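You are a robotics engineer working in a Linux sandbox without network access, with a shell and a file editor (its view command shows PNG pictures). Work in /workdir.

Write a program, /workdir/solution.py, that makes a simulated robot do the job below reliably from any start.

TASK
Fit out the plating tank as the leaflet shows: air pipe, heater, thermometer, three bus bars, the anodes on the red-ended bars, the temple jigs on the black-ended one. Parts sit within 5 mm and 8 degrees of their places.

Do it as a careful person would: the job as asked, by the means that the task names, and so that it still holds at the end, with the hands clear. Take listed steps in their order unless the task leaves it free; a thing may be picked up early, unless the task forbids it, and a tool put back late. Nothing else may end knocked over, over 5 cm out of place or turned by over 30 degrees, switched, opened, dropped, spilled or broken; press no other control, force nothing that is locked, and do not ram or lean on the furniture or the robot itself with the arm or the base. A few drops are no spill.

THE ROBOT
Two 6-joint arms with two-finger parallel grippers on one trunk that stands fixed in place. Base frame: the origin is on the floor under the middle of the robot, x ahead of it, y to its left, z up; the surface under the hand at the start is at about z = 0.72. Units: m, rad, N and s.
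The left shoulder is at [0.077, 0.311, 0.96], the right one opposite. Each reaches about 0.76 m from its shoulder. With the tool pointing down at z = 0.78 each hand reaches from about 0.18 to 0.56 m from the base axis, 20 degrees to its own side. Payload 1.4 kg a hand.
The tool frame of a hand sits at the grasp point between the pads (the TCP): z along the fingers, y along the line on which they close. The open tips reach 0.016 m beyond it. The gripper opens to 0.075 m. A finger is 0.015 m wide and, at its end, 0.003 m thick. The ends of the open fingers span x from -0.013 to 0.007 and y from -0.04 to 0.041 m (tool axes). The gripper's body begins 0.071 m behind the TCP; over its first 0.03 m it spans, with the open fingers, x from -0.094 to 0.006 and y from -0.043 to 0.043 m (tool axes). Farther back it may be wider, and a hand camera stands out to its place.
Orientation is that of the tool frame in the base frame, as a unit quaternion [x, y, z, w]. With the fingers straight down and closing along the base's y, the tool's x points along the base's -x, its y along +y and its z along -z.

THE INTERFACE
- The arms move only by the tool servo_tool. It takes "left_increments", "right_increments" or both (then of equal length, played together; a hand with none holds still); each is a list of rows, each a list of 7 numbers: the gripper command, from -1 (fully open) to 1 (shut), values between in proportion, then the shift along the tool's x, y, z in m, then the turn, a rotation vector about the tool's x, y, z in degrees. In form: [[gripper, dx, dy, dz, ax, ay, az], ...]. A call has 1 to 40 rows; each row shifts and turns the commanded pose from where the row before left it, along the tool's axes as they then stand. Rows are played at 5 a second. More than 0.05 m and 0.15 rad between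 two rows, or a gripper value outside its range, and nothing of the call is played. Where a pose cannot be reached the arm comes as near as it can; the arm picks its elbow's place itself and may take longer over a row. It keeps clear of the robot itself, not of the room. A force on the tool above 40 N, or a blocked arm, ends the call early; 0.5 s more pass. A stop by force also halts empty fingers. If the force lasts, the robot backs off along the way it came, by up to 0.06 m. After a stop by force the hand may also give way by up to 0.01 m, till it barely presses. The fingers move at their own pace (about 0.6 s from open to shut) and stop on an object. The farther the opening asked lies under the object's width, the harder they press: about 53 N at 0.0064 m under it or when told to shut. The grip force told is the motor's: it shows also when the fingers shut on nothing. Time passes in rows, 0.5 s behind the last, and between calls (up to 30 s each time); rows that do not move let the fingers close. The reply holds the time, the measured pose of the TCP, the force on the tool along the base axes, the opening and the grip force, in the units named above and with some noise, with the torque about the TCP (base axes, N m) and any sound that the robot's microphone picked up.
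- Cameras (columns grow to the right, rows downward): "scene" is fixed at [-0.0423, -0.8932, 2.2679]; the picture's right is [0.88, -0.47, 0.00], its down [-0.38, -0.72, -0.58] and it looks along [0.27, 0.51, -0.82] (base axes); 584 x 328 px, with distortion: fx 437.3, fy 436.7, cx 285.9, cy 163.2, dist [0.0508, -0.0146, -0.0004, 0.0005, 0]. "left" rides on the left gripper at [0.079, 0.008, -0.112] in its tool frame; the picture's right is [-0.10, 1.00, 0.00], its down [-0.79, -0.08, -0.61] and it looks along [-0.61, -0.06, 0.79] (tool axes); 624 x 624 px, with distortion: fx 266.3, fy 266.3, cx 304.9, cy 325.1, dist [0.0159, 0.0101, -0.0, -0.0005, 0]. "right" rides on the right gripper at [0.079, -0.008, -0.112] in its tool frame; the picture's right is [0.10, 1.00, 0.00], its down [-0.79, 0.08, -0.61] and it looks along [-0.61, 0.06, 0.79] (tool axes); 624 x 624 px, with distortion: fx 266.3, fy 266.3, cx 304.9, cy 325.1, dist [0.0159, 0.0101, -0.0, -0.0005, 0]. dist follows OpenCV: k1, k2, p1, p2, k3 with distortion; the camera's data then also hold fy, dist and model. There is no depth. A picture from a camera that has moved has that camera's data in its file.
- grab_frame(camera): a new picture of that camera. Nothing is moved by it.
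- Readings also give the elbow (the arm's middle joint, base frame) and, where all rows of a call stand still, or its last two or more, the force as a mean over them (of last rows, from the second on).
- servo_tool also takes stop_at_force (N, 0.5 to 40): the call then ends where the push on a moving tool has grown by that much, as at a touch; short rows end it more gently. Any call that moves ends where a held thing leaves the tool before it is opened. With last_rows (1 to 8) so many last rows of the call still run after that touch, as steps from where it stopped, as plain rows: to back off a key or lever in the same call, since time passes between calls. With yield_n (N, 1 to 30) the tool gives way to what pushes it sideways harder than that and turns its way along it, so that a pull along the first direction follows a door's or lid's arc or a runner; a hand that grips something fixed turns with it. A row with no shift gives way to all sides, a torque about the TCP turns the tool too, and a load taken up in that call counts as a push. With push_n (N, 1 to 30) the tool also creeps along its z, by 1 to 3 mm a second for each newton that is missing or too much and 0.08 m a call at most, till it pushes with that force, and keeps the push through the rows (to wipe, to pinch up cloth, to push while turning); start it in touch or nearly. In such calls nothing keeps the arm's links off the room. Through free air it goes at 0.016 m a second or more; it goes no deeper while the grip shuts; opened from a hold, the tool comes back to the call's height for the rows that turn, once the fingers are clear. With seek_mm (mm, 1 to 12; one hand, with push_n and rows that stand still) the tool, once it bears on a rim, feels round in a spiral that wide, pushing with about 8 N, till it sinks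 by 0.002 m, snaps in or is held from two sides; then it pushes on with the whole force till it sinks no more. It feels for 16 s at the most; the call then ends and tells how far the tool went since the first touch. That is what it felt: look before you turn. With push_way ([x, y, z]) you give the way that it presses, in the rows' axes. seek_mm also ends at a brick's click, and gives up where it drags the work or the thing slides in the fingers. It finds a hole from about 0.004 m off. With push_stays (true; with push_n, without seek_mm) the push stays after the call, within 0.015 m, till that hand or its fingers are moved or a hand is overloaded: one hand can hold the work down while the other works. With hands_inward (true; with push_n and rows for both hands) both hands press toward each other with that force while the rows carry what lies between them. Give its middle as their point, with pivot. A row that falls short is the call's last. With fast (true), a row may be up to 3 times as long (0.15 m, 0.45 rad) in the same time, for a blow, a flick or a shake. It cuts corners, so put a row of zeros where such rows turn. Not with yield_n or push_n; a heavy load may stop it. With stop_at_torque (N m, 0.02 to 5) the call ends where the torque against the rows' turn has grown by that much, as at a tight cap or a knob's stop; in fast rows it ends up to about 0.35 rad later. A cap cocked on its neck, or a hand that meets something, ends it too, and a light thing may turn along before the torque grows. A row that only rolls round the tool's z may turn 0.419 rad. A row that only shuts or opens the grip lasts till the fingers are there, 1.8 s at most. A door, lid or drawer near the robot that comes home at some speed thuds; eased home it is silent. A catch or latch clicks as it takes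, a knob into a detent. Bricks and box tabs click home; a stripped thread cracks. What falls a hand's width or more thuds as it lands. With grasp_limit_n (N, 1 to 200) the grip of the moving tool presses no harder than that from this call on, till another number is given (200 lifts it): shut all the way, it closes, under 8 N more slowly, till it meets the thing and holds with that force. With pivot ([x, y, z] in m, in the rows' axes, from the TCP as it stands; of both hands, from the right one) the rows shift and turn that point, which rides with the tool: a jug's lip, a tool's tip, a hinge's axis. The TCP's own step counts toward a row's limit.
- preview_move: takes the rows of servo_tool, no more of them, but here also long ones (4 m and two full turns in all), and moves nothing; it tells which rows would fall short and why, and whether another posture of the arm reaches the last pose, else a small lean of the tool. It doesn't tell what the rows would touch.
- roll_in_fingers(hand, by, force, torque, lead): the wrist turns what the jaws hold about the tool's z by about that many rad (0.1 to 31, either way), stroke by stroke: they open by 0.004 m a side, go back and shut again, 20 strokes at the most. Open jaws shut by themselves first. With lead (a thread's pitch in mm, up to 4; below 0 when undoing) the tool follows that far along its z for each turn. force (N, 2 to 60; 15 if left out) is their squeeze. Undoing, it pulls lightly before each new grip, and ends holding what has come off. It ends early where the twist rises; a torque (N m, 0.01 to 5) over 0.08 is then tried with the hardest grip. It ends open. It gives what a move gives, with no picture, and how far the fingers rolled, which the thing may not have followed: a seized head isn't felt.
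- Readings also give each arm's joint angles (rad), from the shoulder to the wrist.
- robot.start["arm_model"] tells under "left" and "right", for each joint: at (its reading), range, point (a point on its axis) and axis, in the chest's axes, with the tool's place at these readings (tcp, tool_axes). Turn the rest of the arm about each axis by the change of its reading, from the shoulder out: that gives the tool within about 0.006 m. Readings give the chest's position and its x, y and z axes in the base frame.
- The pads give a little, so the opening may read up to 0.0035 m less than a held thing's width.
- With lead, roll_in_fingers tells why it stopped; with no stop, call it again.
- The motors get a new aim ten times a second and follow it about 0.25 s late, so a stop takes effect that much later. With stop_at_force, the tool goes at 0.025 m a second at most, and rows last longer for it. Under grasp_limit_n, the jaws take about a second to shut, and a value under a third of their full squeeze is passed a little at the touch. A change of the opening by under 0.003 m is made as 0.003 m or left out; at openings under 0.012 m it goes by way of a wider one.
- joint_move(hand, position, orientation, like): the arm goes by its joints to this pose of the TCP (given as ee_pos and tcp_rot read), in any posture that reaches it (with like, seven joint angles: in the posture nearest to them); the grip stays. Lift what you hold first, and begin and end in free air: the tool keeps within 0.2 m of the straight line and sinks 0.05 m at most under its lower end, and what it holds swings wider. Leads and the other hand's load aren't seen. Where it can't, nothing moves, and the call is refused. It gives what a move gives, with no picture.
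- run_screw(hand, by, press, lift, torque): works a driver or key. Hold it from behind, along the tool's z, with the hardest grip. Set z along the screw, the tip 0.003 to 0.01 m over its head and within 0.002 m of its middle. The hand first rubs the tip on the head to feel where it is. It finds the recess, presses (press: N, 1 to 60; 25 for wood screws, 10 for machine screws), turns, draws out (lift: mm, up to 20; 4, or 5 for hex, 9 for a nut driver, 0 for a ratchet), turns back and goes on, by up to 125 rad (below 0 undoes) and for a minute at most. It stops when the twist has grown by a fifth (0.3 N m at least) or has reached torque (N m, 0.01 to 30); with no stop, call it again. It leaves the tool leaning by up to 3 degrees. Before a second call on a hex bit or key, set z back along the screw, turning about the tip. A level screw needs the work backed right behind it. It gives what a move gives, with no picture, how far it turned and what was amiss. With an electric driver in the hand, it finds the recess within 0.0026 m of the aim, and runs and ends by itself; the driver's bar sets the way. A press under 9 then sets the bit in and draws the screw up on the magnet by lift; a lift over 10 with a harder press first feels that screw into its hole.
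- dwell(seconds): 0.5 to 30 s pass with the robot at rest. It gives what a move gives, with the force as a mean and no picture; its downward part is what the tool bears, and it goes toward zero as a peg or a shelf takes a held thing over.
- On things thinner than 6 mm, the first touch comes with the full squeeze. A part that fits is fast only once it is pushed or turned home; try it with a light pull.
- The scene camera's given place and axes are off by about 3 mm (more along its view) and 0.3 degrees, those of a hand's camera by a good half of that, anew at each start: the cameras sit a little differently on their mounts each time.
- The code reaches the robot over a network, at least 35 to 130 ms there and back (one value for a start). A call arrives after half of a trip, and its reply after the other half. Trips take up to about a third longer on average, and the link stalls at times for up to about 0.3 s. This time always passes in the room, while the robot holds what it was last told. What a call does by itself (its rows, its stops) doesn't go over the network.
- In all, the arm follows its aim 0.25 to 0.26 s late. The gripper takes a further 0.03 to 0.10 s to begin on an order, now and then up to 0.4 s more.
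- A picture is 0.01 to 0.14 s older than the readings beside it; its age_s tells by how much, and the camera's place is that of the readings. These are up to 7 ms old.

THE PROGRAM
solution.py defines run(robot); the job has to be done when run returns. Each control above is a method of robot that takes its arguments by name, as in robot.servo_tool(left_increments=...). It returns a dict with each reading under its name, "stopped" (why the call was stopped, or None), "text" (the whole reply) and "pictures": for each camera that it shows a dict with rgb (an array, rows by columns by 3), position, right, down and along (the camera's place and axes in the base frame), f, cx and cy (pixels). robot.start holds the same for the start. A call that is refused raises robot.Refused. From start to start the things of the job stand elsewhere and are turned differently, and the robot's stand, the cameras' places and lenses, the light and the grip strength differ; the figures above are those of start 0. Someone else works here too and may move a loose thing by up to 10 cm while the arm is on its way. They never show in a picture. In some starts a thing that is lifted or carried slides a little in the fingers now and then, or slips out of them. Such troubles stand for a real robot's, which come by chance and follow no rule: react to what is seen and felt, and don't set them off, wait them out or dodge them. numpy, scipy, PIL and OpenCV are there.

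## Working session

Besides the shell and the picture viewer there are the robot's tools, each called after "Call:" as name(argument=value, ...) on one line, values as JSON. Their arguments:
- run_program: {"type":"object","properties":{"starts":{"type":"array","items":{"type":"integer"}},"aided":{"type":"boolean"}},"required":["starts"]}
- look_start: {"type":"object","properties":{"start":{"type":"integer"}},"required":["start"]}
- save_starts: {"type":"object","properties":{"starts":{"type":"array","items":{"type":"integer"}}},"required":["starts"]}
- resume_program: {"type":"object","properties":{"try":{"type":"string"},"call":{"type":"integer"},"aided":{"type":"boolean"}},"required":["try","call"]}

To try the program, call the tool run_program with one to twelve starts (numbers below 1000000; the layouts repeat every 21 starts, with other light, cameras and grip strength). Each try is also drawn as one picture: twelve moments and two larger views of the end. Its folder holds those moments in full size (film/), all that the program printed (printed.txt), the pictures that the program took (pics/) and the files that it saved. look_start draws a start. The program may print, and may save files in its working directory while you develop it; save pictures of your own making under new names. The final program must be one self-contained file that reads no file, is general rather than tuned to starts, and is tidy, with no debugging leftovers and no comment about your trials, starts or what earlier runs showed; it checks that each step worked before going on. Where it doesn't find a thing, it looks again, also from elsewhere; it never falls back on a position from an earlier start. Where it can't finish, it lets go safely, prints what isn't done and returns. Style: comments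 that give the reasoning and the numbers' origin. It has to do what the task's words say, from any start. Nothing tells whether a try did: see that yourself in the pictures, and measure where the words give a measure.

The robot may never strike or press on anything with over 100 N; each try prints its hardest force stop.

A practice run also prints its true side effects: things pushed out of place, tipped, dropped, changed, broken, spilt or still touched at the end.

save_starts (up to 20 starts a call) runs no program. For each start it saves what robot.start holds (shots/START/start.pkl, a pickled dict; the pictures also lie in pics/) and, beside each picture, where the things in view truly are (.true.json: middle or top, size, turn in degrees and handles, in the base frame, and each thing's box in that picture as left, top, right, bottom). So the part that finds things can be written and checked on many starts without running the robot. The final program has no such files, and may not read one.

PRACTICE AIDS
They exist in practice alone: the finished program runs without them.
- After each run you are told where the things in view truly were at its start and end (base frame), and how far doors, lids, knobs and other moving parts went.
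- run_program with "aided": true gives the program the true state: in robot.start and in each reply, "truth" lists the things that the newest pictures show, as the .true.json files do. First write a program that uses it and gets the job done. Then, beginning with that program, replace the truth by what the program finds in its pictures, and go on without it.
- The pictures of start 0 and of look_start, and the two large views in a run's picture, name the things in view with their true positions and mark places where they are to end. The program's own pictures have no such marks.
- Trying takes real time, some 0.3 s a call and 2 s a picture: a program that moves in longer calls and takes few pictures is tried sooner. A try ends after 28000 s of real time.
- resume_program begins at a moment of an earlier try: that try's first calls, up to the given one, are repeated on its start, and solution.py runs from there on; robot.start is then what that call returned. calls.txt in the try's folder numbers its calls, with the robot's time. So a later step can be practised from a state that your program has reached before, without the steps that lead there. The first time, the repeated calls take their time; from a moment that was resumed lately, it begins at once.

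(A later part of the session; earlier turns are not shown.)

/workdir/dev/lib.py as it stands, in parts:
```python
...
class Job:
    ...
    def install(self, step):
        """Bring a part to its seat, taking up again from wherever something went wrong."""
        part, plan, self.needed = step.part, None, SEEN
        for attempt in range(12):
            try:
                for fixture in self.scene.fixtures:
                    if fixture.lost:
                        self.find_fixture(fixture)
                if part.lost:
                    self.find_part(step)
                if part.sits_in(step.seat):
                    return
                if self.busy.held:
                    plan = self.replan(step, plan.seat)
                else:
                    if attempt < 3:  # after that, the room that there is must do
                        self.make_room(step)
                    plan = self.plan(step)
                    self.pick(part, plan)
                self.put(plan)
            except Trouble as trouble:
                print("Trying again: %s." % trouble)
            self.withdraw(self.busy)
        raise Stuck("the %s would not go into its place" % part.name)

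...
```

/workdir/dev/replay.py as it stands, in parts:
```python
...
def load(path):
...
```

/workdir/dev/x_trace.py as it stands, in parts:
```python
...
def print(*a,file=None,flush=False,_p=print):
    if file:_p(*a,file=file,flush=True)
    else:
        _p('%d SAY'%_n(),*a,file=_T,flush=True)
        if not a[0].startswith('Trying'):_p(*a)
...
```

Call:
run_program(starts=[45,52,97,60,43,47,50,54,58,61], aided=true)

```text
start 45: the program ran to its end; ended at 2423 s after 1214 calls; force stops 0; side effects: none; picture: runs/034_start45/film.png
truly, at the start (base frame, m): plating tank middle [0.543, -0.065, 0.779], turned -96.0 degrees; air pipe middle [0.363, -0.406, 0.797], turned -94.0 degrees; rod heater middle [0.397, 0.26, 0.799], turned -78.0 degrees; stem thermometer middle [0.408, 0.211, 0.795], turned -78.0 degrees; red-ended bus bar middle [0.383, -0.074, 0.74], turned -90.0 degrees; black-ended bus bar middle [0.353, -0.074, 0.74], turned -90.0 degrees; red-ended bus bar middle [0.413, -0.074, 0.74], turned -90.0 degrees; nickel anode middle [0.553, 0.256, 0.805], turned -126.0 degrees; nickel anode middle [0.509, 0.196, 0.805], turned -126.0 degrees; nickel anode middle [0.61, 0.215, 0.805], turned -126.0 degrees; nickel anode middle [0.566, 0.155, 0.805], turned -126.0 degrees; temple jig middle [0.485, -0.297, 0.805], turned -94.0 degrees; temple jig middle [0.555, -0.302, 0.805], turned -94.0 degrees; bar rest middle [0.383, -0.074, 0.729], turned -90.0 degrees; heater holder middle [0.402, 0.235, 0.772], turned -78.0 degrees; jig stand middle [0.521, -0.3, 0.78], turned -94.0 degrees
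truly, at the end (base frame, m): plating tank middle [0.543, -0.065, 0.779], turned -96.0 degrees; air pipe middle [0.544, -0.048, 0.805], turned -96.0 degrees; rod heater middle [0.579, 0.042, 0.813], turned -96.0 degrees; stem thermometer middle [0.558, -0.178, 0.809], turned -95.0 degrees; red-ended bus bar middle [0.377, -0.071, 0.74], turned -93.0 degrees; black-ended bus bar middle [0.542, -0.064, 0.838], turned 84.0 degrees; red-ended bus bar middle [0.59, -0.069, 0.838], turned 84.0 degrees; nickel anode middle [0.553, 0.256, 0.805], turned -126.0 degrees; nickel anode middle [0.509, 0.196, 0.805], turned -126.0 degrees; nickel anode middle [0.61, 0.215, 0.805], turned -126.0 degrees; nickel anode middle [0.566, 0.155, 0.805], turned -126.0 degrees; temple jig middle [0.477, -0.319, 0.805], turned -95.0 degrees; temple jig middle [0.547, -0.324, 0.805], turned -95.0 degrees; jig stand middle [0.512, -0.322, 0.78], turned -95.0 degrees; anode stand middle [0.559, 0.206, 0.78], turned -126.0 degrees
Not done: near red bar, far right anode, far left anode, near right anode, near left anode, right jig, left jig.
worst 318.8 mm; moved plati 0/0, heate 0/0, jig s 24/-1; calls 1214

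start 52: the program did not end by itself; ended at 655 s after 425 calls; force stops 0; side effects: none; picture: runs/034_start52/film.png
truly, at the start (base frame, m): plating tank middle [0.567, -0.101, 0.779], turned -95.0 degrees; air pipe middle [0.387, -0.423, 0.797], turned -92.0 degrees; rod heater middle [0.407, 0.191, 0.799], turned -86.0 degrees; stem thermometer middle [0.41, 0.142, 0.795], turned -86.0 degrees; red-ended bus bar middle [0.363, -0.074, 0.74], turned -92.0 degrees; black-ended bus bar middle [0.333, -0.073, 0.74], turned -92.0 degrees; red-ended bus bar middle [0.393, -0.075, 0.74], turned -92.0 degrees; nickel anode middle [0.494, 0.223, 0.805], turned -88.0 degrees; nickel anode middle [0.497, 0.149, 0.805], turned -88.0 degrees; nickel anode middle [0.564, 0.226, 0.805], turned -88.0 degrees; nickel anode middle [0.567, 0.152, 0.805], turned -88.0 degrees; temple jig middle [0.532, -0.386, 0.805], turned -72.0 degrees; temple jig middle [0.598, -0.365, 0.805], turned -72.0 degrees; bar rest middle [0.363, -0.074, 0.729], turned -92.0 degrees; heater holder middle [0.408, 0.166, 0.772], turned -86.0 degrees; jig stand middle [0.565, -0.376, 0.78], turned -72.0 degrees
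truly, at the end (base frame, m): plating tank middle [0.567, -0.101, 0.779], turned -95.0 degrees; air pipe middle [0.567, -0.084, 0.805], turned -95.0 degrees; rod heater middle [0.603, 0.007, 0.813], turned -95.0 degrees; stem thermometer middle [0.584, -0.214, 0.809], turned -96.0 degrees; red-ended bus bar middle [0.363, -0.074, 0.74], turned -92.0 degrees; black-ended bus bar middle [0.333, -0.073, 0.74], turned -92.0 degrees; red-ended bus bar middle [0.385, -0.079, 0.746], turned -93.0 degrees; nickel anode middle [0.497, 0.149, 0.805], turned -88.0 degrees; nickel anode middle [0.564, 0.226, 0.805], turned -88.0 degrees; nickel anode middle [0.567, 0.152, 0.805], turned -88.0 degrees; temple jig middle [0.532, -0.386, 0.805], turned -72.0 degrees; temple jig middle [0.598, -0.365, 0.805], turned -72.0 degrees; bar rest middle [0.362, -0.074, 0.729], turned -92.0 degrees; anode stand middle [0.53, 0.187, 0.78], turned -88.0 degrees; jig stand middle [0.565, -0.376, 0.78], turned -72.0 degrees; plating tank leaflet middle [0.791, -0.07, 0.973], turned -90.0 degrees

start 97: the program ran to its end; ended at 1477 s after 986 calls; force stops 0; side effects: none; picture: runs/034_start97/film.png
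truly, at the start (base frame, m): plating tank middle [0.539, -0.075, 0.779], turned -93.0 degrees; air pipe middle [0.385, -0.382, 0.797], turned -82.0 degrees; rod heater middle [0.349, 0.229, 0.799], turned -87.0 degrees; stem thermometer middle [0.352, 0.179, 0.795], turned -87.0 degrees; red-ended bus bar middle [0.373, -0.037, 0.74], turned -95.0 degrees; black-ended bus bar middle [0.343, -0.034, 0.74], turned -95.0 degrees; red-ended bus bar middle [0.403, -0.039, 0.74], turned -95.0 degrees; nickel anode middle [0.502, 0.25, 0.805], turned -69.0 degrees; nickel anode middle [0.529, 0.181, 0.805], turned -69.0 degrees; nickel anode middle [0.567, 0.276, 0.805], turned -69.0 degrees; nickel anode middle [0.594, 0.207, 0.805], turned -69.0 degrees; temple jig middle [0.504, -0.309, 0.805], turned -88.0 degrees; temple jig middle [0.574, -0.308, 0.805], turned -88.0 degrees; heater holder middle [0.351, 0.204, 0.772], turned -87.0 degrees; bar rest middle [0.373, -0.037, 0.729], turned -95.0 degrees; anode stand middle [0.548, 0.228, 0.78], turned -69.0 degrees
truly, at the end (base frame, m): plating tank middle [0.539, -0.075, 0.779], turned -93.0 degrees; air pipe middle [0.539, -0.06, 0.805], turned -93.0 degrees; rod heater middle [0.571, 0.034, 0.813], turned -92.0 degrees; stem thermometer middle [0.561, -0.188, 0.809], turned -93.0 degrees; red-ended bus bar middle [0.492, -0.073, 0.838], turned -93.0 degrees; black-ended bus bar middle [0.539, -0.075, 0.838], turned -93.0 degrees; red-ended bus bar middle [0.588, -0.077, 0.838], turned -93.0 degrees; nickel anode middle [0.502, 0.25, 0.805], turned -69.0 degrees; nickel anode middle [0.529, 0.181, 0.805], turned -69.0 degrees; nickel anode middle [0.567, 0.276, 0.805], turned -69.0 degrees; nickel anode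 middle [0.594, 0.207, 0.805], turned -69.0 degrees; temple jig middle [0.489, -0.33, 0.805], turned -90.0 degrees; temple jig middle [0.559, -0.329, 0.805], turned -91.0 degrees; heater holder middle [0.351, 0.204, 0.772], turned -87.0 degrees; jig stand middle [0.525, -0.33, 0.78], turned -89.0 degrees; anode stand middle [0.548, 0.228, 0.78], turned -69.0 degrees
Not done: far right anode, far left anode, near right anode, near left anode, right jig, left jig.
worst 314.5 mm; moved plati 0/0, heate 0/0, anode 0/0; calls 986

start 60: the program ran to its end; ended at 2029 s after 1516 calls; force stops 0; side effects: none; picture: runs/034_start60/film.png
truly, at the start (base frame, m): plating tank middle [0.572, -0.093, 0.779], turned -88.0 degrees; air pipe middle [0.397, -0.337, 0.797], turned -82.0 degrees; rod heater middle [0.37, 0.254, 0.799], turned -59.0 degrees; stem thermometer middle [0.395, 0.211, 0.795], turned -59.0 degrees; red-ended bus bar middle [0.4, -0.044, 0.74], turned -94.0 degrees; black-ended bus bar middle [0.37, -0.042, 0.74], turned -94.0 degrees; red-ended bus bar middle [0.43, -0.046, 0.74], turned -94.0 degrees; nickel anode middle [0.553, 0.274, 0.805], turned -115.0 degrees; nickel anode middle [0.521, 0.207, 0.805], turned -115.0 degrees; nickel anode middle [0.616, 0.245, 0.805], turned -115.0 degrees; nickel anode middle [0.585, 0.178, 0.805], turned -115.0 degrees; temple jig middle [0.498, -0.366, 0.805], turned -101.0 degrees; temple jig middle [0.566, -0.379, 0.805], turned -101.0 degrees; bar rest middle [0.4, -0.044, 0.729], turned -94.0 degrees; heater holder middle [0.383, 0.233, 0.772], turned -59.0 degrees; jig stand middle [0.532, -0.373, 0.78], turned -101.0 degrees
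truly, at the end (base frame, m): plating tank middle [0.572, -0.093, 0.779], turned -88.0 degrees; air pipe middle [0.571, -0.077, 0.805], turned -88.0 degrees; rod heater middle [0.596, 0.019, 0.813], turned -88.0 degrees; stem thermometer middle [0.602, -0.203, 0.809], turned -89.0 degrees; red-ended bus bar middle [0.524, -0.094, 0.838], turned -88.0 degrees; black-ended bus bar middle [0.573, -0.093, 0.838], turned -88.0 degrees; red-ended bus bar middle [0.621, -0.092, 0.838], turned -88.0 degrees; nickel anode middle [0.616, 0.245, 0.805], turned -115.0 degrees; nickel anode middle [0.585, 0.178, 0.805], turned -115.0 degrees; temple jig middle [0.498, -0.366, 0.805], turned -101.0 degrees; temple jig middle [0.566, -0.379, 0.805], turned -101.0 degrees; jig stand middle [0.532, -0.373, 0.78], turned -101.0 degrees; anode stand middle [0.569, 0.226, 0.78], turned -115.0 degrees
Not done: far right anode, far left anode, near right anode, near left anode, right jig, left jig.
worst 340.8 mm; moved plati 0/0, heate 0/0, jig s 0/0; calls 1516

start 43: the program ran to its end; ended at 2033 s after 1117 calls; force stops 1, the hardest at 44 N; side effects: none; picture: runs/034_start43/film.png
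truly, at the start (base frame, m): plating tank middle [0.555, -0.078, 0.779], turned -79.0 degrees; air pipe middle [0.423, -0.434, 0.797], turned -98.0 degrees; rod heater middle [0.373, 0.205, 0.799], turned -67.0 degrees; stem thermometer middle [0.392, 0.159, 0.795], turned -67.0 degrees; red-ended bus bar middle [0.372, -0.085, 0.74], turned -94.0 degrees; black-ended bus bar middle [0.342, -0.083, 0.74], turned -94.0 degrees; red-ended bus bar middle [0.402, -0.088, 0.74], turned -94.0 degrees; nickel anode middle [0.499, 0.218, 0.805], turned -98.0 degrees; nickel anode middle [0.489, 0.145, 0.805], turned -98.0 degrees; nickel anode middle [0.569, 0.209, 0.805], turned -98.0 degrees; nickel anode middle [0.559, 0.136, 0.805], turned -98.0 degrees; temple jig middle [0.547, -0.343, 0.805], turned -96.0 degrees; temple jig middle [0.617, -0.35, 0.805], turned -96.0 degrees; bar rest middle [0.372, -0.085, 0.729], turned -94.0 degrees; heater holder middle [0.383, 0.182, 0.772], turned -67.0 degrees; jig stand middle [0.582, -0.347, 0.78], turned -96.0 degrees
truly, at the end (base frame, m): plating tank middle [0.555, -0.078, 0.779], turned -79.0 degrees; air pipe middle [0.551, -0.062, 0.805], turned -79.0 degrees; rod heater middle [0.559, 0.036, 0.813], turned -78.0 degrees; stem thermometer middle [0.603, -0.181, 0.809], turned -79.0 degrees; red-ended bus bar middle [0.508, -0.087, 0.838], turned -79.0 degrees; black-ended bus bar middle [0.555, -0.078, 0.838], turned -79.0 degrees; red-ended bus bar middle [0.603, -0.068, 0.838], turned -79.0 degrees; nickel anode middle [0.499, 0.218, 0.805], turned -98.0 degrees; nickel anode middle [0.489, 0.145, 0.805], turned -98.0 degrees; nickel anode middle [0.569, 0.209, 0.805], turned -98.0 degrees; nickel anode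 middle [0.559, 0.136, 0.805], turned -98.0 degrees; temple jig middle [0.547, -0.343, 0.805], turned -96.0 degrees; temple jig middle [0.617, -0.35, 0.805], turned -96.0 degrees; heater holder middle [0.383, 0.182, 0.772], turned -67.0 degrees; jig stand middle [0.582, -0.347, 0.78], turned -96.0 degrees; anode stand middle [0.529, 0.177, 0.78], turned -98.0 degrees
Not done: black bar, far right anode, far left anode, near right anode, near left anode, right jig, left jig.
worst 323.9 mm; moved plati 0/0, heate 0/0, jig s 0/0; calls 1117

start 47: the program ran to its end; ended at 2065 s after 1003 calls; force stops 0; side effects: none; picture: runs/034_start47/film.png
truly, at the start (base frame, m): plating tank middle [0.551, -0.099, 0.779], turned -95.0 degrees; air pipe middle [0.375, -0.407, 0.797], turned -93.0 degrees; rod heater middle [0.406, 0.205, 0.799], turned -120.0 degrees; stem thermometer middle [0.381, 0.161, 0.795], turned -120.0 degrees; red-ended bus bar middle [0.36, -0.088, 0.74], turned -91.0 degrees; black-ended bus bar middle [0.33, -0.088, 0.74], turned -91.0 degrees; red-ended bus bar middle [0.39, -0.088, 0.74], turned -91.0 degrees; nickel anode middle [0.55, 0.236, 0.805], turned -118.0 degrees; nickel anode middle [0.516, 0.171, 0.805], turned -118.0 degrees; nickel anode middle [0.613, 0.204, 0.805], turned -118.0 degrees; nickel anode middle [0.578, 0.138, 0.805], turned -118.0 degrees; temple jig middle [0.504, -0.365, 0.805], turned -86.0 degrees; temple jig middle [0.574, -0.36, 0.805], turned -86.0 degrees; bar rest middle [0.36, -0.088, 0.729], turned -91.0 degrees; jig stand middle [0.539, -0.363, 0.78], turned -86.0 degrees; heater holder middle [0.393, 0.183, 0.772], turned -120.0 degrees
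truly, at the end (base frame, m): plating tank middle [0.551, -0.099, 0.779], turned -95.0 degrees; air pipe middle [0.55, -0.082, 0.805], turned -95.0 degrees; rod heater middle [0.588, 0.009, 0.813], turned -95.0 degrees; stem thermometer middle [0.567, -0.211, 0.809], turned -96.0 degrees; red-ended bus bar middle [0.503, -0.092, 0.838], turned -95.0 degrees; black-ended bus bar middle [0.55, -0.098, 0.838], turned -95.0 degrees; red-ended bus bar middle [0.598, -0.102, 0.838], turned -95.0 degrees; nickel anode middle [0.55, 0.236, 0.805], turned -118.0 degrees; nickel anode middle [0.516, 0.171, 0.805], turned -118.0 degrees; nickel anode middle [0.613, 0.204, 0.805], turned -118.0 degrees; nickel anode middle [0.578, 0.138, 0.805], turned -118.0 degrees; temple jig middle [0.504, -0.365, 0.805], turned -86.0 degrees; temple jig middle [0.574, -0.36, 0.805], turned -86.0 degrees; heater holder middle [0.393, 0.183, 0.772], turned -120.0 degrees; jig stand middle [0.539, -0.363, 0.78], turned -86.0 degrees; anode stand middle [0.564, 0.187, 0.78], turned -118.0 degrees
Not done: far red bar, far right anode, far left anode, near right anode, near left anode, right jig, left jig.
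worst 321.4 mm; moved plati 0/0, heate 0/0, jig s 0/0; calls 1003

start 50: the program ran to its end; ended at 1380 s after 884 calls; force stops 0; side effects: none; picture: runs/034_start50/film.png
truly, at the start (base frame, m): plating tank middle [0.553, -0.085, 0.779], turned -97.0 degrees; air pipe middle [0.385, -0.349, 0.797], turned -83.0 degrees; rod heater middle [0.359, 0.238, 0.799], turned -82.0 degrees; stem thermometer middle [0.366, 0.189, 0.795], turned -82.0 degrees; red-ended bus bar middle [0.373, -0.056, 0.74], turned -82.0 degrees; black-ended bus bar middle [0.343, -0.06, 0.74], turned -82.0 degrees; red-ended bus bar middle [0.402, -0.052, 0.74], turned -82.0 degrees; nickel anode middle [0.495, 0.215, 0.805], turned -70.0 degrees; nickel anode middle [0.52, 0.145, 0.805], turned -70.0 degrees; nickel anode middle [0.561, 0.239, 0.805], turned -70.0 degrees; nickel anode middle [0.586, 0.169, 0.805], turned -70.0 degrees; temple jig middle [0.52, -0.336, 0.805], turned -112.0 degrees; temple jig middle [0.585, -0.363, 0.805], turned -112.0 degrees; heater holder middle [0.362, 0.214, 0.772], turned -82.0 degrees; bar rest middle [0.373, -0.056, 0.729], turned -82.0 degrees; anode stand middle [0.54, 0.192, 0.78], turned -70.0 degrees
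truly, at the end (base frame, m): plating tank middle [0.553, -0.085, 0.779], turned -97.0 degrees; air pipe middle [0.554, -0.068, 0.805], turned -97.0 degrees; rod heater middle [0.592, 0.022, 0.813], turned -96.0 degrees; stem thermometer middle [0.566, -0.197, 0.809], turned -97.0 degrees; red-ended bus bar middle [0.506, -0.078, 0.838], turned -96.0 degrees; black-ended bus bar middle [0.553, -0.084, 0.838], turned -97.0 degrees; red-ended bus bar middle [0.601, -0.089, 0.838], turned -97.0 degrees; nickel anode middle [0.52, 0.145, 0.805], turned -70.0 degrees; nickel anode middle [0.586, 0.169, 0.805], turned -70.0 degrees; temple jig middle [0.52, -0.336, 0.805], turned -112.0 degrees; temple jig middle [0.585, -0.363, 0.805], turned -112.0 degrees; jig stand middle [0.553, -0.349, 0.78], turned -112.0 degrees; anode stand middle [0.54, 0.192, 0.78], turned -70.0 degrees
Not done: far right anode, far left anode, near right anode, near left anode, right jig, left jig.
worst 313.2 mm; moved plati 0/0, heate 0/0, anode 0/0; calls 884

start 54: the program ran to its end; ended at 1624 s after 1011 calls; force stops 0; side effects: none; picture: runs/034_start54/film.png
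truly, at the start (base frame, m): plating tank middle [0.553, -0.079, 0.779], turned -89.0 degrees; air pipe middle [0.4, -0.391, 0.797], turned -87.0 degrees; rod heater middle [0.413, 0.228, 0.799], turned -83.0 degrees; stem thermometer middle [0.42, 0.178, 0.795], turned -83.0 degrees; red-ended bus bar middle [0.392, -0.061, 0.74], turned -84.0 degrees; black-ended bus bar middle [0.362, -0.064, 0.74], turned -84.0 degrees; red-ended bus bar middle [0.421, -0.058, 0.74], turned -84.0 degrees; nickel anode middle [0.549, 0.24, 0.805], turned -110.0 degrees; nickel anode middle [0.524, 0.171, 0.805], turned -110.0 degrees; nickel anode middle [0.615, 0.216, 0.805], turned -110.0 degrees; temple jig middle [0.496, -0.344, 0.805], turned -98.0 degrees; temple jig middle [0.565, -0.354, 0.805], turned -98.0 degrees; bar rest middle [0.392, -0.061, 0.729], turned -84.0 degrees; heater holder middle [0.416, 0.203, 0.772], turned -83.0 degrees; jig stand middle [0.531, -0.349, 0.78], turned -98.0 degrees
truly, at the end (base frame, m): plating tank middle [0.553, -0.079, 0.779], turned -89.0 degrees; air pipe middle [0.552, -0.064, 0.805], turned -89.0 degrees; rod heater middle [0.578, 0.031, 0.813], turned -89.0 degrees; stem thermometer middle [0.58, -0.19, 0.809], turned -90.0 degrees; red-ended bus bar middle [0.506, -0.081, 0.838], turned -89.0 degrees; black-ended bus bar middle [0.553, -0.079, 0.838], turned -89.0 degrees; red-ended bus bar middle [0.602, -0.077, 0.838], turned -89.0 degrees; nickel anode middle [0.549, 0.24, 0.805], turned -110.0 degrees; nickel anode middle [0.524, 0.171, 0.805], turned -110.0 degrees; nickel anode middle [0.615, 0.216, 0.805], turned -110.0 degrees; nickel anode middle [0.589, 0.146, 0.805], turned -110.0 degrees; temple jig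 middle [0.496, -0.344, 0.805], turned -98.0 degrees; temple jig middle [0.565, -0.354, 0.805], turned -98.0 degrees; heater holder middle [0.416, 0.203, 0.772], turned -83.0 degrees; jig stand middle [0.531, -0.349, 0.78], turned -98.0 degrees; anode stand middle [0.569, 0.193, 0.78], turned -110.0 degrees
Not done: far right anode, far left anode, near right anode, near left anode, right jig, left jig.
worst 329.8 mm; moved plati 0/0, heate 0/0, jig s 0/0; calls 1011

start 58: the program ran to its end; ended at 2183 s after 1247 calls; force stops 0; side effects: none; picture: runs/034_start58/film.png
truly, at the start (base frame, m): plating tank middle [0.541, -0.099, 0.779], turned -88.0 degrees; air pipe middle [0.354, -0.392, 0.797], turned -86.0 degrees; rod heater middle [0.373, 0.219, 0.799], turned -68.0 degrees; stem thermometer middle [0.391, 0.172, 0.795], turned -68.0 degrees; red-ended bus bar middle [0.362, -0.09, 0.74], turned -88.0 degrees; black-ended bus bar middle [0.332, -0.091, 0.74], turned -88.0 degrees; red-ended bus bar middle [0.392, -0.089, 0.74], turned -88.0 degrees; nickel anode middle [0.496, 0.24, 0.805], turned -98.0 degrees; nickel anode middle [0.486, 0.167, 0.805], turned -98.0 degrees; nickel anode middle [0.566, 0.231, 0.805], turned -98.0 degrees; nickel anode middle [0.555, 0.157, 0.805], turned -98.0 degrees; temple jig middle [0.473, -0.376, 0.805], turned -92.0 degrees; temple jig middle [0.543, -0.378, 0.805], turned -92.0 degrees; bar rest middle [0.362, -0.09, 0.729], turned -88.0 degrees; jig stand middle [0.508, -0.377, 0.78], turned -92.0 degrees; heater holder middle [0.382, 0.196, 0.772], turned -68.0 degrees
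truly, at the end (base frame, m): plating tank middle [0.541, -0.099, 0.779], turned -87.0 degrees; air pipe middle [0.538, -0.084, 0.805], turned -88.0 degrees; rod heater middle [0.561, 0.013, 0.813], turned -88.0 degrees; stem thermometer middle [0.571, -0.208, 0.809], turned -89.0 degrees; red-ended bus bar middle [0.492, -0.099, 0.838], turned -88.0 degrees; black-ended bus bar middle [0.54, -0.098, 0.838], turned -87.0 degrees; red-ended bus bar middle [0.589, -0.096, 0.838], turned -87.0 degrees; nickel anode middle [0.496, 0.24, 0.805], turned -98.0 degrees; nickel anode middle [0.486, 0.167, 0.805], turned -98.0 degrees; nickel anode middle [0.566, 0.231, 0.805], turned -98.0 degrees; nickel anode middle [0.555, 0.157, 0.805], turned -98.0 degrees; temple jig middle [0.473, -0.376, 0.805], turned -92.0 degrees; temple jig middle [0.543, -0.378, 0.805], turned -92.0 degrees; jig stand middle [0.508, -0.377, 0.78], turned -92.0 degrees; heater holder middle [0.382, 0.195, 0.772], turned -68.0 degrees; anode stand middle [0.526, 0.199, 0.78], turned -98.0 degrees
Not done: far right anode, far left anode, near right anode, near left anode, right jig, left jig.
worst 339.1 mm; moved plati 0/1, jig s 0/0, heate 1/0; calls 1247

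start 61: the program ran to its end; ended at 1427 s after 967 calls; force stops 0; side effects: none; picture: runs/034_start61/film.png
truly, at the start (base frame, m): plating tank middle [0.59, -0.093, 0.779], turned -92.0 degrees; air pipe middle [0.396, -0.305, 0.797], turned -93.0 degrees; rod heater middle [0.377, 0.252, 0.799], turned -109.0 degrees; stem thermometer middle [0.361, 0.205, 0.795], turned -109.0 degrees; red-ended bus bar middle [0.364, -0.027, 0.74], turned -91.0 degrees; black-ended bus bar middle [0.334, -0.026, 0.74], turned -91.0 degrees; red-ended bus bar middle [0.394, -0.027, 0.74], turned -91.0 degrees; nickel anode middle [0.502, 0.211, 0.805], turned -83.0 degrees; nickel anode middle [0.511, 0.138, 0.805], turned -83.0 degrees; nickel anode middle [0.572, 0.22, 0.805], turned -83.0 degrees; nickel anode middle [0.581, 0.147, 0.805], turned -83.0 degrees; temple jig middle [0.53, -0.359, 0.805], turned -66.0 degrees; temple jig middle [0.594, -0.33, 0.805], turned -66.0 degrees; heater holder middle [0.369, 0.229, 0.772], turned -109.0 degrees; bar rest middle [0.364, -0.027, 0.729], turned -91.0 degrees; jig stand middle [0.563, -0.344, 0.78], turned -66.0 degrees
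truly, at the end (base frame, m): plating tank middle [0.589, -0.093, 0.779], turned -92.0 degrees; air pipe middle [0.59, -0.078, 0.805], turned -92.0 degrees; rod heater middle [0.621, 0.017, 0.813], turned -93.0 degrees; stem thermometer middle [0.609, -0.204, 0.81], turned -91.0 degrees; red-ended bus bar middle [0.541, -0.089, 0.838], turned -92.0 degrees; black-ended bus bar middle [0.601, -0.092, 0.846], turned -92.0 degrees; red-ended bus bar middle [0.637, -0.094, 0.838], turned -92.0 degrees; nickel anode middle [0.502, 0.211, 0.805], turned -83.0 degrees; nickel anode middle [0.511, 0.138, 0.805], turned -83.0 degrees; nickel anode middle [0.572, 0.22, 0.805], turned -83.0 degrees; nickel anode middle [0.581, 0.147, 0.805], turned -83.0 degrees; temple jig middle [0.53, -0.359, 0.805], turned -66.0 degrees; temple jig middle [0.594, -0.33, 0.805], turned -66.0 degrees; heater holder middle [0.368, 0.228, 0.772], turned -108.0 degrees; jig stand middle [0.563, -0.344, 0.78], turned -66.0 degrees; anode stand middle [0.541, 0.179, 0.78], turned -83.0 degrees
Not done: black bar, far right anode, far left anode, near right anode, near left anode, right jig, left jig.
worst 308.9 mm; moved plati 1/0, heate 1/1, jig s 0/0; calls 967
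```

```bash
cd /workdir; ls runs/034_start52; tail -5 runs/034_start52/printed.txt; tail -4 runs/034_start52/calls.txt | cut -c1-300; tail -8 runs/034_start52/trace.txt | cut -c1-200; dmesg 2>/dev/null | tail -5; free -m
```

```text
calls.txt
film
film.png
log.pkl
look
pics
printed.txt
snap.pkl
solution.py
trace.txt
422 638.1 s servo_tool
423 639.2 s dwell
424 639.2 s grab_frame
425 654.8 s grab_frame
    416 l play41 at [389 -72 938] miss [1.1 0.1 -1.1] [-0.0 -0.4 -0.3] trim [0.0 0.0 0.0] F [-7 7 -3] w 74.5  
  418 LOOK l tank 0.77 anode 0.74 jig s 0.70 heate 0.69 bar r 0.74
    419 l play31 at [387 -71 940] miss [-0.6 0.4 0.6] [0.1 -0.1 0.3] trim [0.0 0.0 0.0] F [-7 8 -3] w 74.5  
  421 LOOK l tank 0.79 jig s 0.64 bar r 0.72
    422 l play31 at [390 -72 936] miss [0.3 0.1 -1.1] [0.0 0.0 -0.0] trim [0.0 0.0 0.0] F [-2 3 -2] w 74.5  
  424 LOOK l tank 0.86 jig s 0.73 bar r 0.71
424 FOUND bus bar [3.0 -7.8 6.9][0.3 -0.2 -0.9]
425 FELL bus bar n396 row 0/32 from[3 -7 119] -> [4 -5 6] yaw -1 tilt 0 z 0.746 found err [2 -1 -1] tilt 0
               total        used        free      shared  buff/cache   available
Mem:            3984         367        3053          13         804        3617
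Swap:              0           0           0
```

```bash
cd /workdir && for s in 45 60 43 47 58 61; do echo "== $s"; grep -E "SAY|FELL|GONE|PICK.*bus" runs/034_start$s/trace.txt | grep -v "stopped on its way\|Not done\|worst" | cut -c1-150 | sed 's/bus bar //; s/Trying again: //' | awk '{k=$0; sub(/^[0-9]+ /,"",k); if(k!=p)print; p=k}'; done
```

```text
== 45
258 SAY the thermometer is held up on its way in.
343 PICK right az 180 tilt 25 lean 20 w 5.8 skew 6
407 FELL n375 row 2/39 from[-0 -10 44] -> [0 1 4] yaw -1 tilt 37 z 0.744 found err [1 -0 1] tilt 32
407 PICK left az 0 tilt 25 lean 8 w 5.8 skew 45
471 FELL n436 row 0/18 to[-5 -9 46] -> [-5 3 1] yaw -1 tilt 90 z 0.741 found err [0 0 1] tilt 95
471 PICK right az 90 tilt 80 lean -14 w 16.2 skew 180
573 SAY the is held up on its way in.
619 PICK right az 180 tilt 31 lean 6 w 5.8 skew 0
688 FELL n655 row 1/40 from[1 1 43] -> [2 -4 -0] yaw 0 tilt 55 z 0.740 found err [1 0 0] tilt 54
688 PICK right az -0 tilt 30 lean 4 w 5.8 skew 0
769 FELL n740 row 1/16 to[3 2 124] -> [-2 -3 1] yaw 1 tilt 90 z 0.741 found err [1 0 -0] tilt 95
769 PICK right az 90 tilt 70 lean -8 w 16.5 skew 180
865 PICK right az 180 tilt 34 lean 2 w 5.8 skew 12
872 SAY the has been moved.
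875 PICK right az 180 tilt 25 lean 0 w 5.8 skew 0
944 FELL n908 row 0/37 from[-1 -3 43] -> [-2 7 -0] yaw -1 tilt 38 z 0.740 found err [1 0 -0] tilt 35
944 PICK right az 180 tilt 25 lean 0 w 5.8 skew 30
1010 FELL n977 row 1/33 from[-2 5 43] -> [-4 -3 -0] yaw 0 tilt 65 z 0.740 found err [0 -0 1] tilt 70
1010 SAY no hand reaches with the bus bar.
1212 GONE near red bar: the would not go into its place
== 60
276 PICK right az 180 tilt 31 lean 22 w 5.8 skew 0
342 FELL n305 row 0/40 from[3 -1 43] -> [2 2 -0] yaw 0 tilt 0 z 0.740 found err [1 0 0] tilt 0
342 PICK right az 180 tilt 31 lean 22 w 5.8 skew 0
407 FELL n372 row 1/33 from[4 -1 43] -> [5 1 -0] yaw 0 tilt 0 z 0.740 found err [1 -0 -0] tilt 0
407 PICK right az 180 tilt 31 lean 22 w 5.8 skew 0
484 PICK right az 180 tilt 28 lean 12 w 5.8 skew 0
551 FELL n516 row 1/39 from[2 -3 45] -> [1 1 -0] yaw 1 tilt 0 z 0.740 found err [1 0 -0] tilt 1
551 PICK right az 180 tilt 22 lean 14 w 5.8 skew 0
619 FELL n584 row 1/37 from[3 -4 43] -> [2 3 -0] yaw 0 tilt 35 z 0.740 found err [1 -0 0] tilt 31
619 PICK right az 180 tilt 13 lean 0 w 5.8 skew 30
707 PICK right az 180 tilt 28 lean 12 w 5.8 skew 0
784 PICK right az 180 tilt 25 lean 2 w 5.8 skew 0
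847 FELL n812 row 1/36 from[1 -2 44] -> [2 0 -0] yaw 0 tilt 0 z 0.740 found err [1 -0 -0] tilt 0
847 PICK right az 180 tilt 25 lean 2 w 5.8 skew 0
917 FELL n881 row 0/31 from[1 2 43] -> [3 -1 -0] yaw 0 tilt 55 z 0.740 found err [0 0 1] tilt 53
917 PICK left az 0 tilt 30 lean 0 w 5.8 skew 0
1042 SAY the is held up on its way in.
1389 SAY the has fallen out of the hand.
1420 PICK right az 106 tilt 71 lean -28 w 16.5 skew 0
== 43
277 PICK right az 180 tilt 28 lean 20 w 5.8 skew 0
339 FELL n305 row 2/40 from[3 -2 43] -> [3 1 -0] yaw 0 tilt 0 z 0.740 found err [0 -0 -0] tilt 1
339 PICK right az 180 tilt 25 lean 20 w 5.8 skew 0
403 FELL n368 row 1/40 from[5 -2 44] -> [4 1 -0] yaw 0 tilt 0 z 0.740 found err [-0 -0 -0] tilt 2
403 PICK right az 180 tilt 25 lean 20 w 5.8 skew 0
482 PICK right az 180 tilt 22 lean 10 w 5.8 skew 0
550 FELL n515 row 1/40 from[4 -4 43] -> [5 4 -0] yaw 0 tilt 58 z 0.740 found err [0 -1 0] tilt 66
550 PICK right az 90 tilt 70 lean -14 w 16.5 skew 0
641 SAY the is held up on its way in.
661 SAY the has slid in the fingers.
707 SAY the is held up on its way in.
752 PICK right az 180 tilt 40 lean 4 w 5.8 skew 12
755 SAY the has been moved.
755 SAY no hand reaches with the bus bar.
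783 FELL n595 row 2/38 from[6 2 118] -> [-21 214 98] yaw 15 tilt 15 z 0.838 found err [-1 -0 0] tilt 14
783 SAY no hand reaches with the bus bar.
861 GONE black bar: the would not go into its place
864 PICK right az 180 tilt 25 lean 0 w 5.8 skew 0
885 SAY something is in the fingers' way.
900 PICK right az 180 tilt 25 lean 0 w 5.8 skew 0
970 FELL n933 row 0/40 from[2 1 43] -> [0 1 -0] yaw 0 tilt 0 z 0.740 found err [0 0 -0] tilt 0
970 PICK right az 180 tilt 25 lean 0 w 5.8 skew 0
1035 FELL n999 row 1/40 from[3 -2 43] -> [2 1 0] yaw 0 tilt 0 z 0.740 found err [0 1 0] tilt 1
1035 PICK right az 180 tilt 25 lean 0 w 5.8 skew 0
== 47
272 PICK right az 180 tilt 31 lean 14 w 5.8 skew 0
340 FELL n304 row 0/40 from[2 -4 44] -> [1 4 -0] yaw 0 tilt 69 z 0.740 found err [1 -1 -1] tilt 80
340 PICK right az 106 tilt 71 lean -8 w 16.5 skew 0
435 SAY no hand reaches with the bus bar.
461 FELL n385 row 2/40 from[2 0 122] -> [12 211 98] yaw -4 tilt 14 z 0.838 found err [0 -0 -0] tilt 11
461 SAY no hand reaches with the bus bar.
621 GONE far red bar: the would not go into its place
624 PICK right az 180 tilt 31 lean 4 w 5.8 skew 0
689 FELL n656 row 2/40 from[1 -5 45] -> [-1 3 -0] yaw 0 tilt 62 z 0.740 found err [0 1 1] tilt 67
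689 PICK right az 90 tilt 70 lean -14 w 16.5 skew 0
786 PICK right az 180 tilt 25 lean 0 w 5.8 skew 0
855 FELL n818 row 0/36 from[2 -2 44] -> [1 1 -0] yaw 0 tilt 0 z 0.740 found err [-0 0 1] tilt 0
855 PICK right az 180 tilt 25 lean 0 w 5.8 skew 0
921 FELL n887 row 2/39 from[4 -3 45] -> [2 2 -0] yaw 0 tilt 0 z 0.740 found err [0 -1 -0] tilt 1
921 PICK right az 180 tilt 25 lean 0 w 5.8 skew 0
== 58
271 PICK right az 180 tilt 28 lean 14 w 5.8 skew 0
336 FELL n303 row 2/40 from[2 -5 45] -> [0 2 -0] yaw 0 tilt 0 z 0.740 found err [2 0 -0] tilt 1
336 PICK right az 180 tilt 28 lean 14 w 5.8 skew 0
366 SAY the has fallen out of the hand.
401 PICK right az 180 tilt 25 lean 14 w 5.8 skew 0
465 FELL n431 row 1/40 from[6 -4 45] -> [3 5 -0] yaw 0 tilt 39 z 0.740 found err [1 1 -0] tilt 36
465 PICK right az 180 tilt 25 lean 0 w 5.8 skew 30
549 PICK right az 180 tilt 22 lean 16 w 5.8 skew 0
626 PICK right az 180 tilt 31 lean 2 w 5.8 skew 0
692 FELL n658 row 1/40 from[2 -5 45] -> [2 4 -0] yaw 0 tilt 40 z 0.740 found err [1 1 -0] tilt 45
692 PICK right az 180 tilt 25 lean 4 w 5.8 skew 45
758 FELL n725 row 2/40 from[4 -5 44] -> [3 4 -0] yaw 0 tilt 65 z 0.740 found err [1 1 1] tilt 77
758 PICK right az 90 tilt 80 lean -22 w 16.2 skew 0
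779 SAY the has slid in the fingers.
839 PICK right az 180 tilt 31 lean 0 w 5.8 skew 12
871 SAY the has fallen out of the hand.
895 PICK right az 180 tilt 25 lean 4 w 5.8 skew 15
981 PICK right az 180 tilt 25 lean 0 w 5.8 skew 0
1014 SAY the has fallen out of the hand.
1037 PICK right az 180 tilt 25 lean 0 w 5.8 skew 0
1106 FELL n1070 row 0/38 from[2 2 45] -> [0 -8 0] yaw 3 tilt 0 z 0.740 found err [1 -0 -0] tilt 1
1106 PICK right az 180 tilt 25 lean 0 w 5.8 skew 0
1170 FELL n1137 row 2/40 from[1 -2 45] -> [0 -1 0] yaw 0 tilt 0 z 0.740 found err [-0 -0 0] tilt 1
1170 PICK right az 180 tilt 25 lean 0 w 5.8 skew 0
== 61
269 PICK right az 180 tilt 28 lean 26 w 5.8 skew 0
335 FELL n299 row 0/36 from[2 -2 43] -> [1 5 -0] yaw 0 tilt 41 z 0.740 found err [2 0 -1] tilt 38
335 PICK left az 0 tilt 25 lean 0 w 5.8 skew 30
402 FELL n365 row 1/11 to[3 11 42] -> [-0 -1 1] yaw 0 tilt 90 z 0.741 found err [1 -0 -1] tilt 84
402 PICK right az 106 tilt 71 lean -6 w 16.5 skew 0
506 SAY the is held up on its way in.
509 SAY the has slid in the fingers.
584 PICK right az 180 tilt 31 lean 14 w 5.8 skew 0
651 FELL n617 row 2/40 from[2 -4 43] -> [3 6 1] yaw -1 tilt 74 z 0.741 found err [2 -0 0] tilt 77
651 PICK right az 105 tilt 80 lean -20 w 16.2 skew 0
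738 SAY the has slid in the fingers.
738 GONE black bar: the cannot be set down as it is held
763 PICK right az 180 tilt 25 lean 4 w 5.8 skew 0
828 FELL n792 row 0/39 from[1 -2 44] -> [1 2 -0] yaw 1 tilt 0 z 0.740 found err [1 0 -0] tilt 1
828 PICK right az 180 tilt 25 lean 4 w 5.8 skew 0
890 FELL n857 row 2/39 from[1 -0 44] -> [-1 0 -0] yaw 0 tilt 0 z 0.740 found err [2 -1 -1] tilt 1
890 PICK right az 180 tilt 25 lean 4 w 5.8 skew 0
```

```bash
cd /workdir && ls -la --time-style=full-iso runs/034_start52 runs/034_start50 | grep -v "^total"; cat runs/034_start52/printed.txt | head; cat dev/rec.py dev/x_run.py; grep -l "did not end" -r runs/*/printed.txt 2>/dev/null | head; python3 -c "
import pickle
for f in ('log','snap'):
    try:
        h=open('runs/034_start52/%s.pkl'%f,'rb');n=0
        while 1:
            x=pickle.load(h);n+=1
    except Exception as e:print(f,n,repr(e))
"
```

```text
runs/034_start50:
drwxr-xr-x  5 agent agent     4096 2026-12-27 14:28:21.590766763 +0000 .
drwxr-xr-x 42 agent agent     4096 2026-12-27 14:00:32.206705748 +0000 ..
-rw-r--r--  1 agent agent    19744 1970-01-01 00:00:00.000000000 +0000 calls.txt
drwxr-xr-x  2 agent agent     4096 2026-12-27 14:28:19.142766673 +0000 film
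-rw-r--r--  1 agent agent  1317467 1970-01-01 00:00:00.000000000 +0000 film.png
-rw-r--r--  1 agent agent 74600861 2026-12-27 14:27:31.090764917 +0000 log.pkl
drwxr-xr-x  2 agent agent     4096 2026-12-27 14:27:23.554764642 +0000 look
drwxr-xr-x  2 agent agent    12288 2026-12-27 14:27:31.070141714 +0000 pics
-rw-r--r--  1 agent agent      164 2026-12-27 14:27:31.090764917 +0000 printed.txt
-rw-r--r--  1 agent agent 34574825 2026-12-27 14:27:19.602764497 +0000 snap.pkl
-rw-r--r--  1 agent agent   113432 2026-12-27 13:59:40.041539946 +0000 solution.py
-rw-r--r--  1 agent agent    85181 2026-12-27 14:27:31.090764917 +0000 trace.txt

runs/034_start52:
drwxr-xr-x  5 agent agent     4096 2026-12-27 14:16:04.348629116 +0000 .
drwxr-xr-x 42 agent agent     4096 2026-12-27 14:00:32.206705748 +0000 ..
-rw-r--r--  1 agent agent     9324 1970-01-01 00:00:00.000000000 +0000 calls.txt
drwxr-xr-x  2 agent agent     4096 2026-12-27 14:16:01.070739697 +0000 film
-rw-r--r--  1 agent agent  1339234 1970-01-01 00:00:00.000000000 +0000 film.png
-rw-r--r--  1 agent agent 37015073 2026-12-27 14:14:44.818736910 +0000 log.pkl
drwxr-xr-x  2 agent agent     4096 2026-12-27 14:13:44.674734712 +0000 look
drwxr-xr-x  2 agent agent     4096 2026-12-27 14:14:44.799679448 +0000 pics
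-rw-r--r--  1 agent agent        0 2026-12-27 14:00:01.661978437 +0000 printed.txt
-rw-r--r--  1 agent agent 15571842 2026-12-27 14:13:43.778734679 +0000 snap.pkl
-rw-r--r--  1 agent agent   113432 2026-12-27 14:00:01.276522830 +0000 solution.py
-rw-r--r--  1 agent agent    40710 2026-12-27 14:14:44.818736910 +0000 trace.txt
import pickle as _pk, time as _time, traceback as _tb
class Recorder:
    def __init__(s,robot):
        s._r=robot;s.start=robot.start;s.Refused=robot.Refused;s._f=open('log.pkl','wb');_pk.dump(robot.start,s._f);s.n=0;s.last=robot.start
    def __getattr__(s,name):
        def call(**k):
            s.n+=1
            try:r=getattr(s._r,name)(**k)
            except s.Refused as e:
                _pk.dump((name,k,str(e)),s._f);s._f.flush();raise
            o=dict(r)
            if o.get('pictures'):o['pictures']={c:dict(p,rgb=cv2.imencode('.png',p['rgb'],[cv2.IMWRITE_PNG_COMPRESSION,1])[1]) for c,p in o['pictures'].items()}
            _pk.dump((name,k,o),s._f);s._f.flush();s.last=r
            return r
        return call
_run=run
def _score(robot):
    T=robot.grab_frame(camera='scene').get('truth')
    if not T:return
    j=_S.job;tank=[t for t in T if t['name']=='plating tank'][0]
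    M=on_table(*tank['centre'][:2],yaw_of(j.scene.tank.pose));out=[];worst=0
    for st in j.steps():
        p=st.part;L=st.seat.local
        if isinstance(st.seat,BarSeat):L=shift(st.seat.u,round(L[1,3]/.048)*48,125.7)
        c=apply(L@turn('x',p.kind.hang),p.shape.centre-[0,0,.003*(p.name in('heater','thermometer'))])
        C=[t for t in T if p.name in t['name'] and 'holder' not in t['name'] and 'stand' not in t['name']]
        if not C:out.append(st.name+' ?');continue
        t=min(C,key=lambda t:np.linalg.norm(apply(inv(M),t['centre'])-c));e=(apply(inv(M),t['centre'])-c)/MM
        dy=(t['yaw']-tank['yaw']+90)%180-90;worst=max(worst,np.linalg.norm(e))
        out.append('%s%s y%d t%d'%(st.name,_f(e),dy,t['tilt']))
    _log('SCORE',' | '.join(out))
    S0={t['name']:t for t in robot.start.get('truth',[])}
    mv=['%s %.0f/%d'%(t['name'][:5],1e3*np.linalg.norm(np.subtract(t['centre'],S0[t['name']]['centre'])),t['yaw']-S0[t['name']]['yaw']) for t in T if t['name'] in S0 and t['name'] in('plating tank','anode stand','jig stand','heater holder','bar rest')]
    print('worst %.1f mm; moved '%worst+', '.join(mv)+'; calls %d'%_n())
def run(robot):
    try:
        R=Recorder(robot);_run(R);_log('END');_score(R)
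    except (Exception,SystemExit):print('CRASH '+_tb.format_exc()[-500:])
log 426 EOFError('Ran out of input')
snap 59 EOFError('Ran out of input')
```

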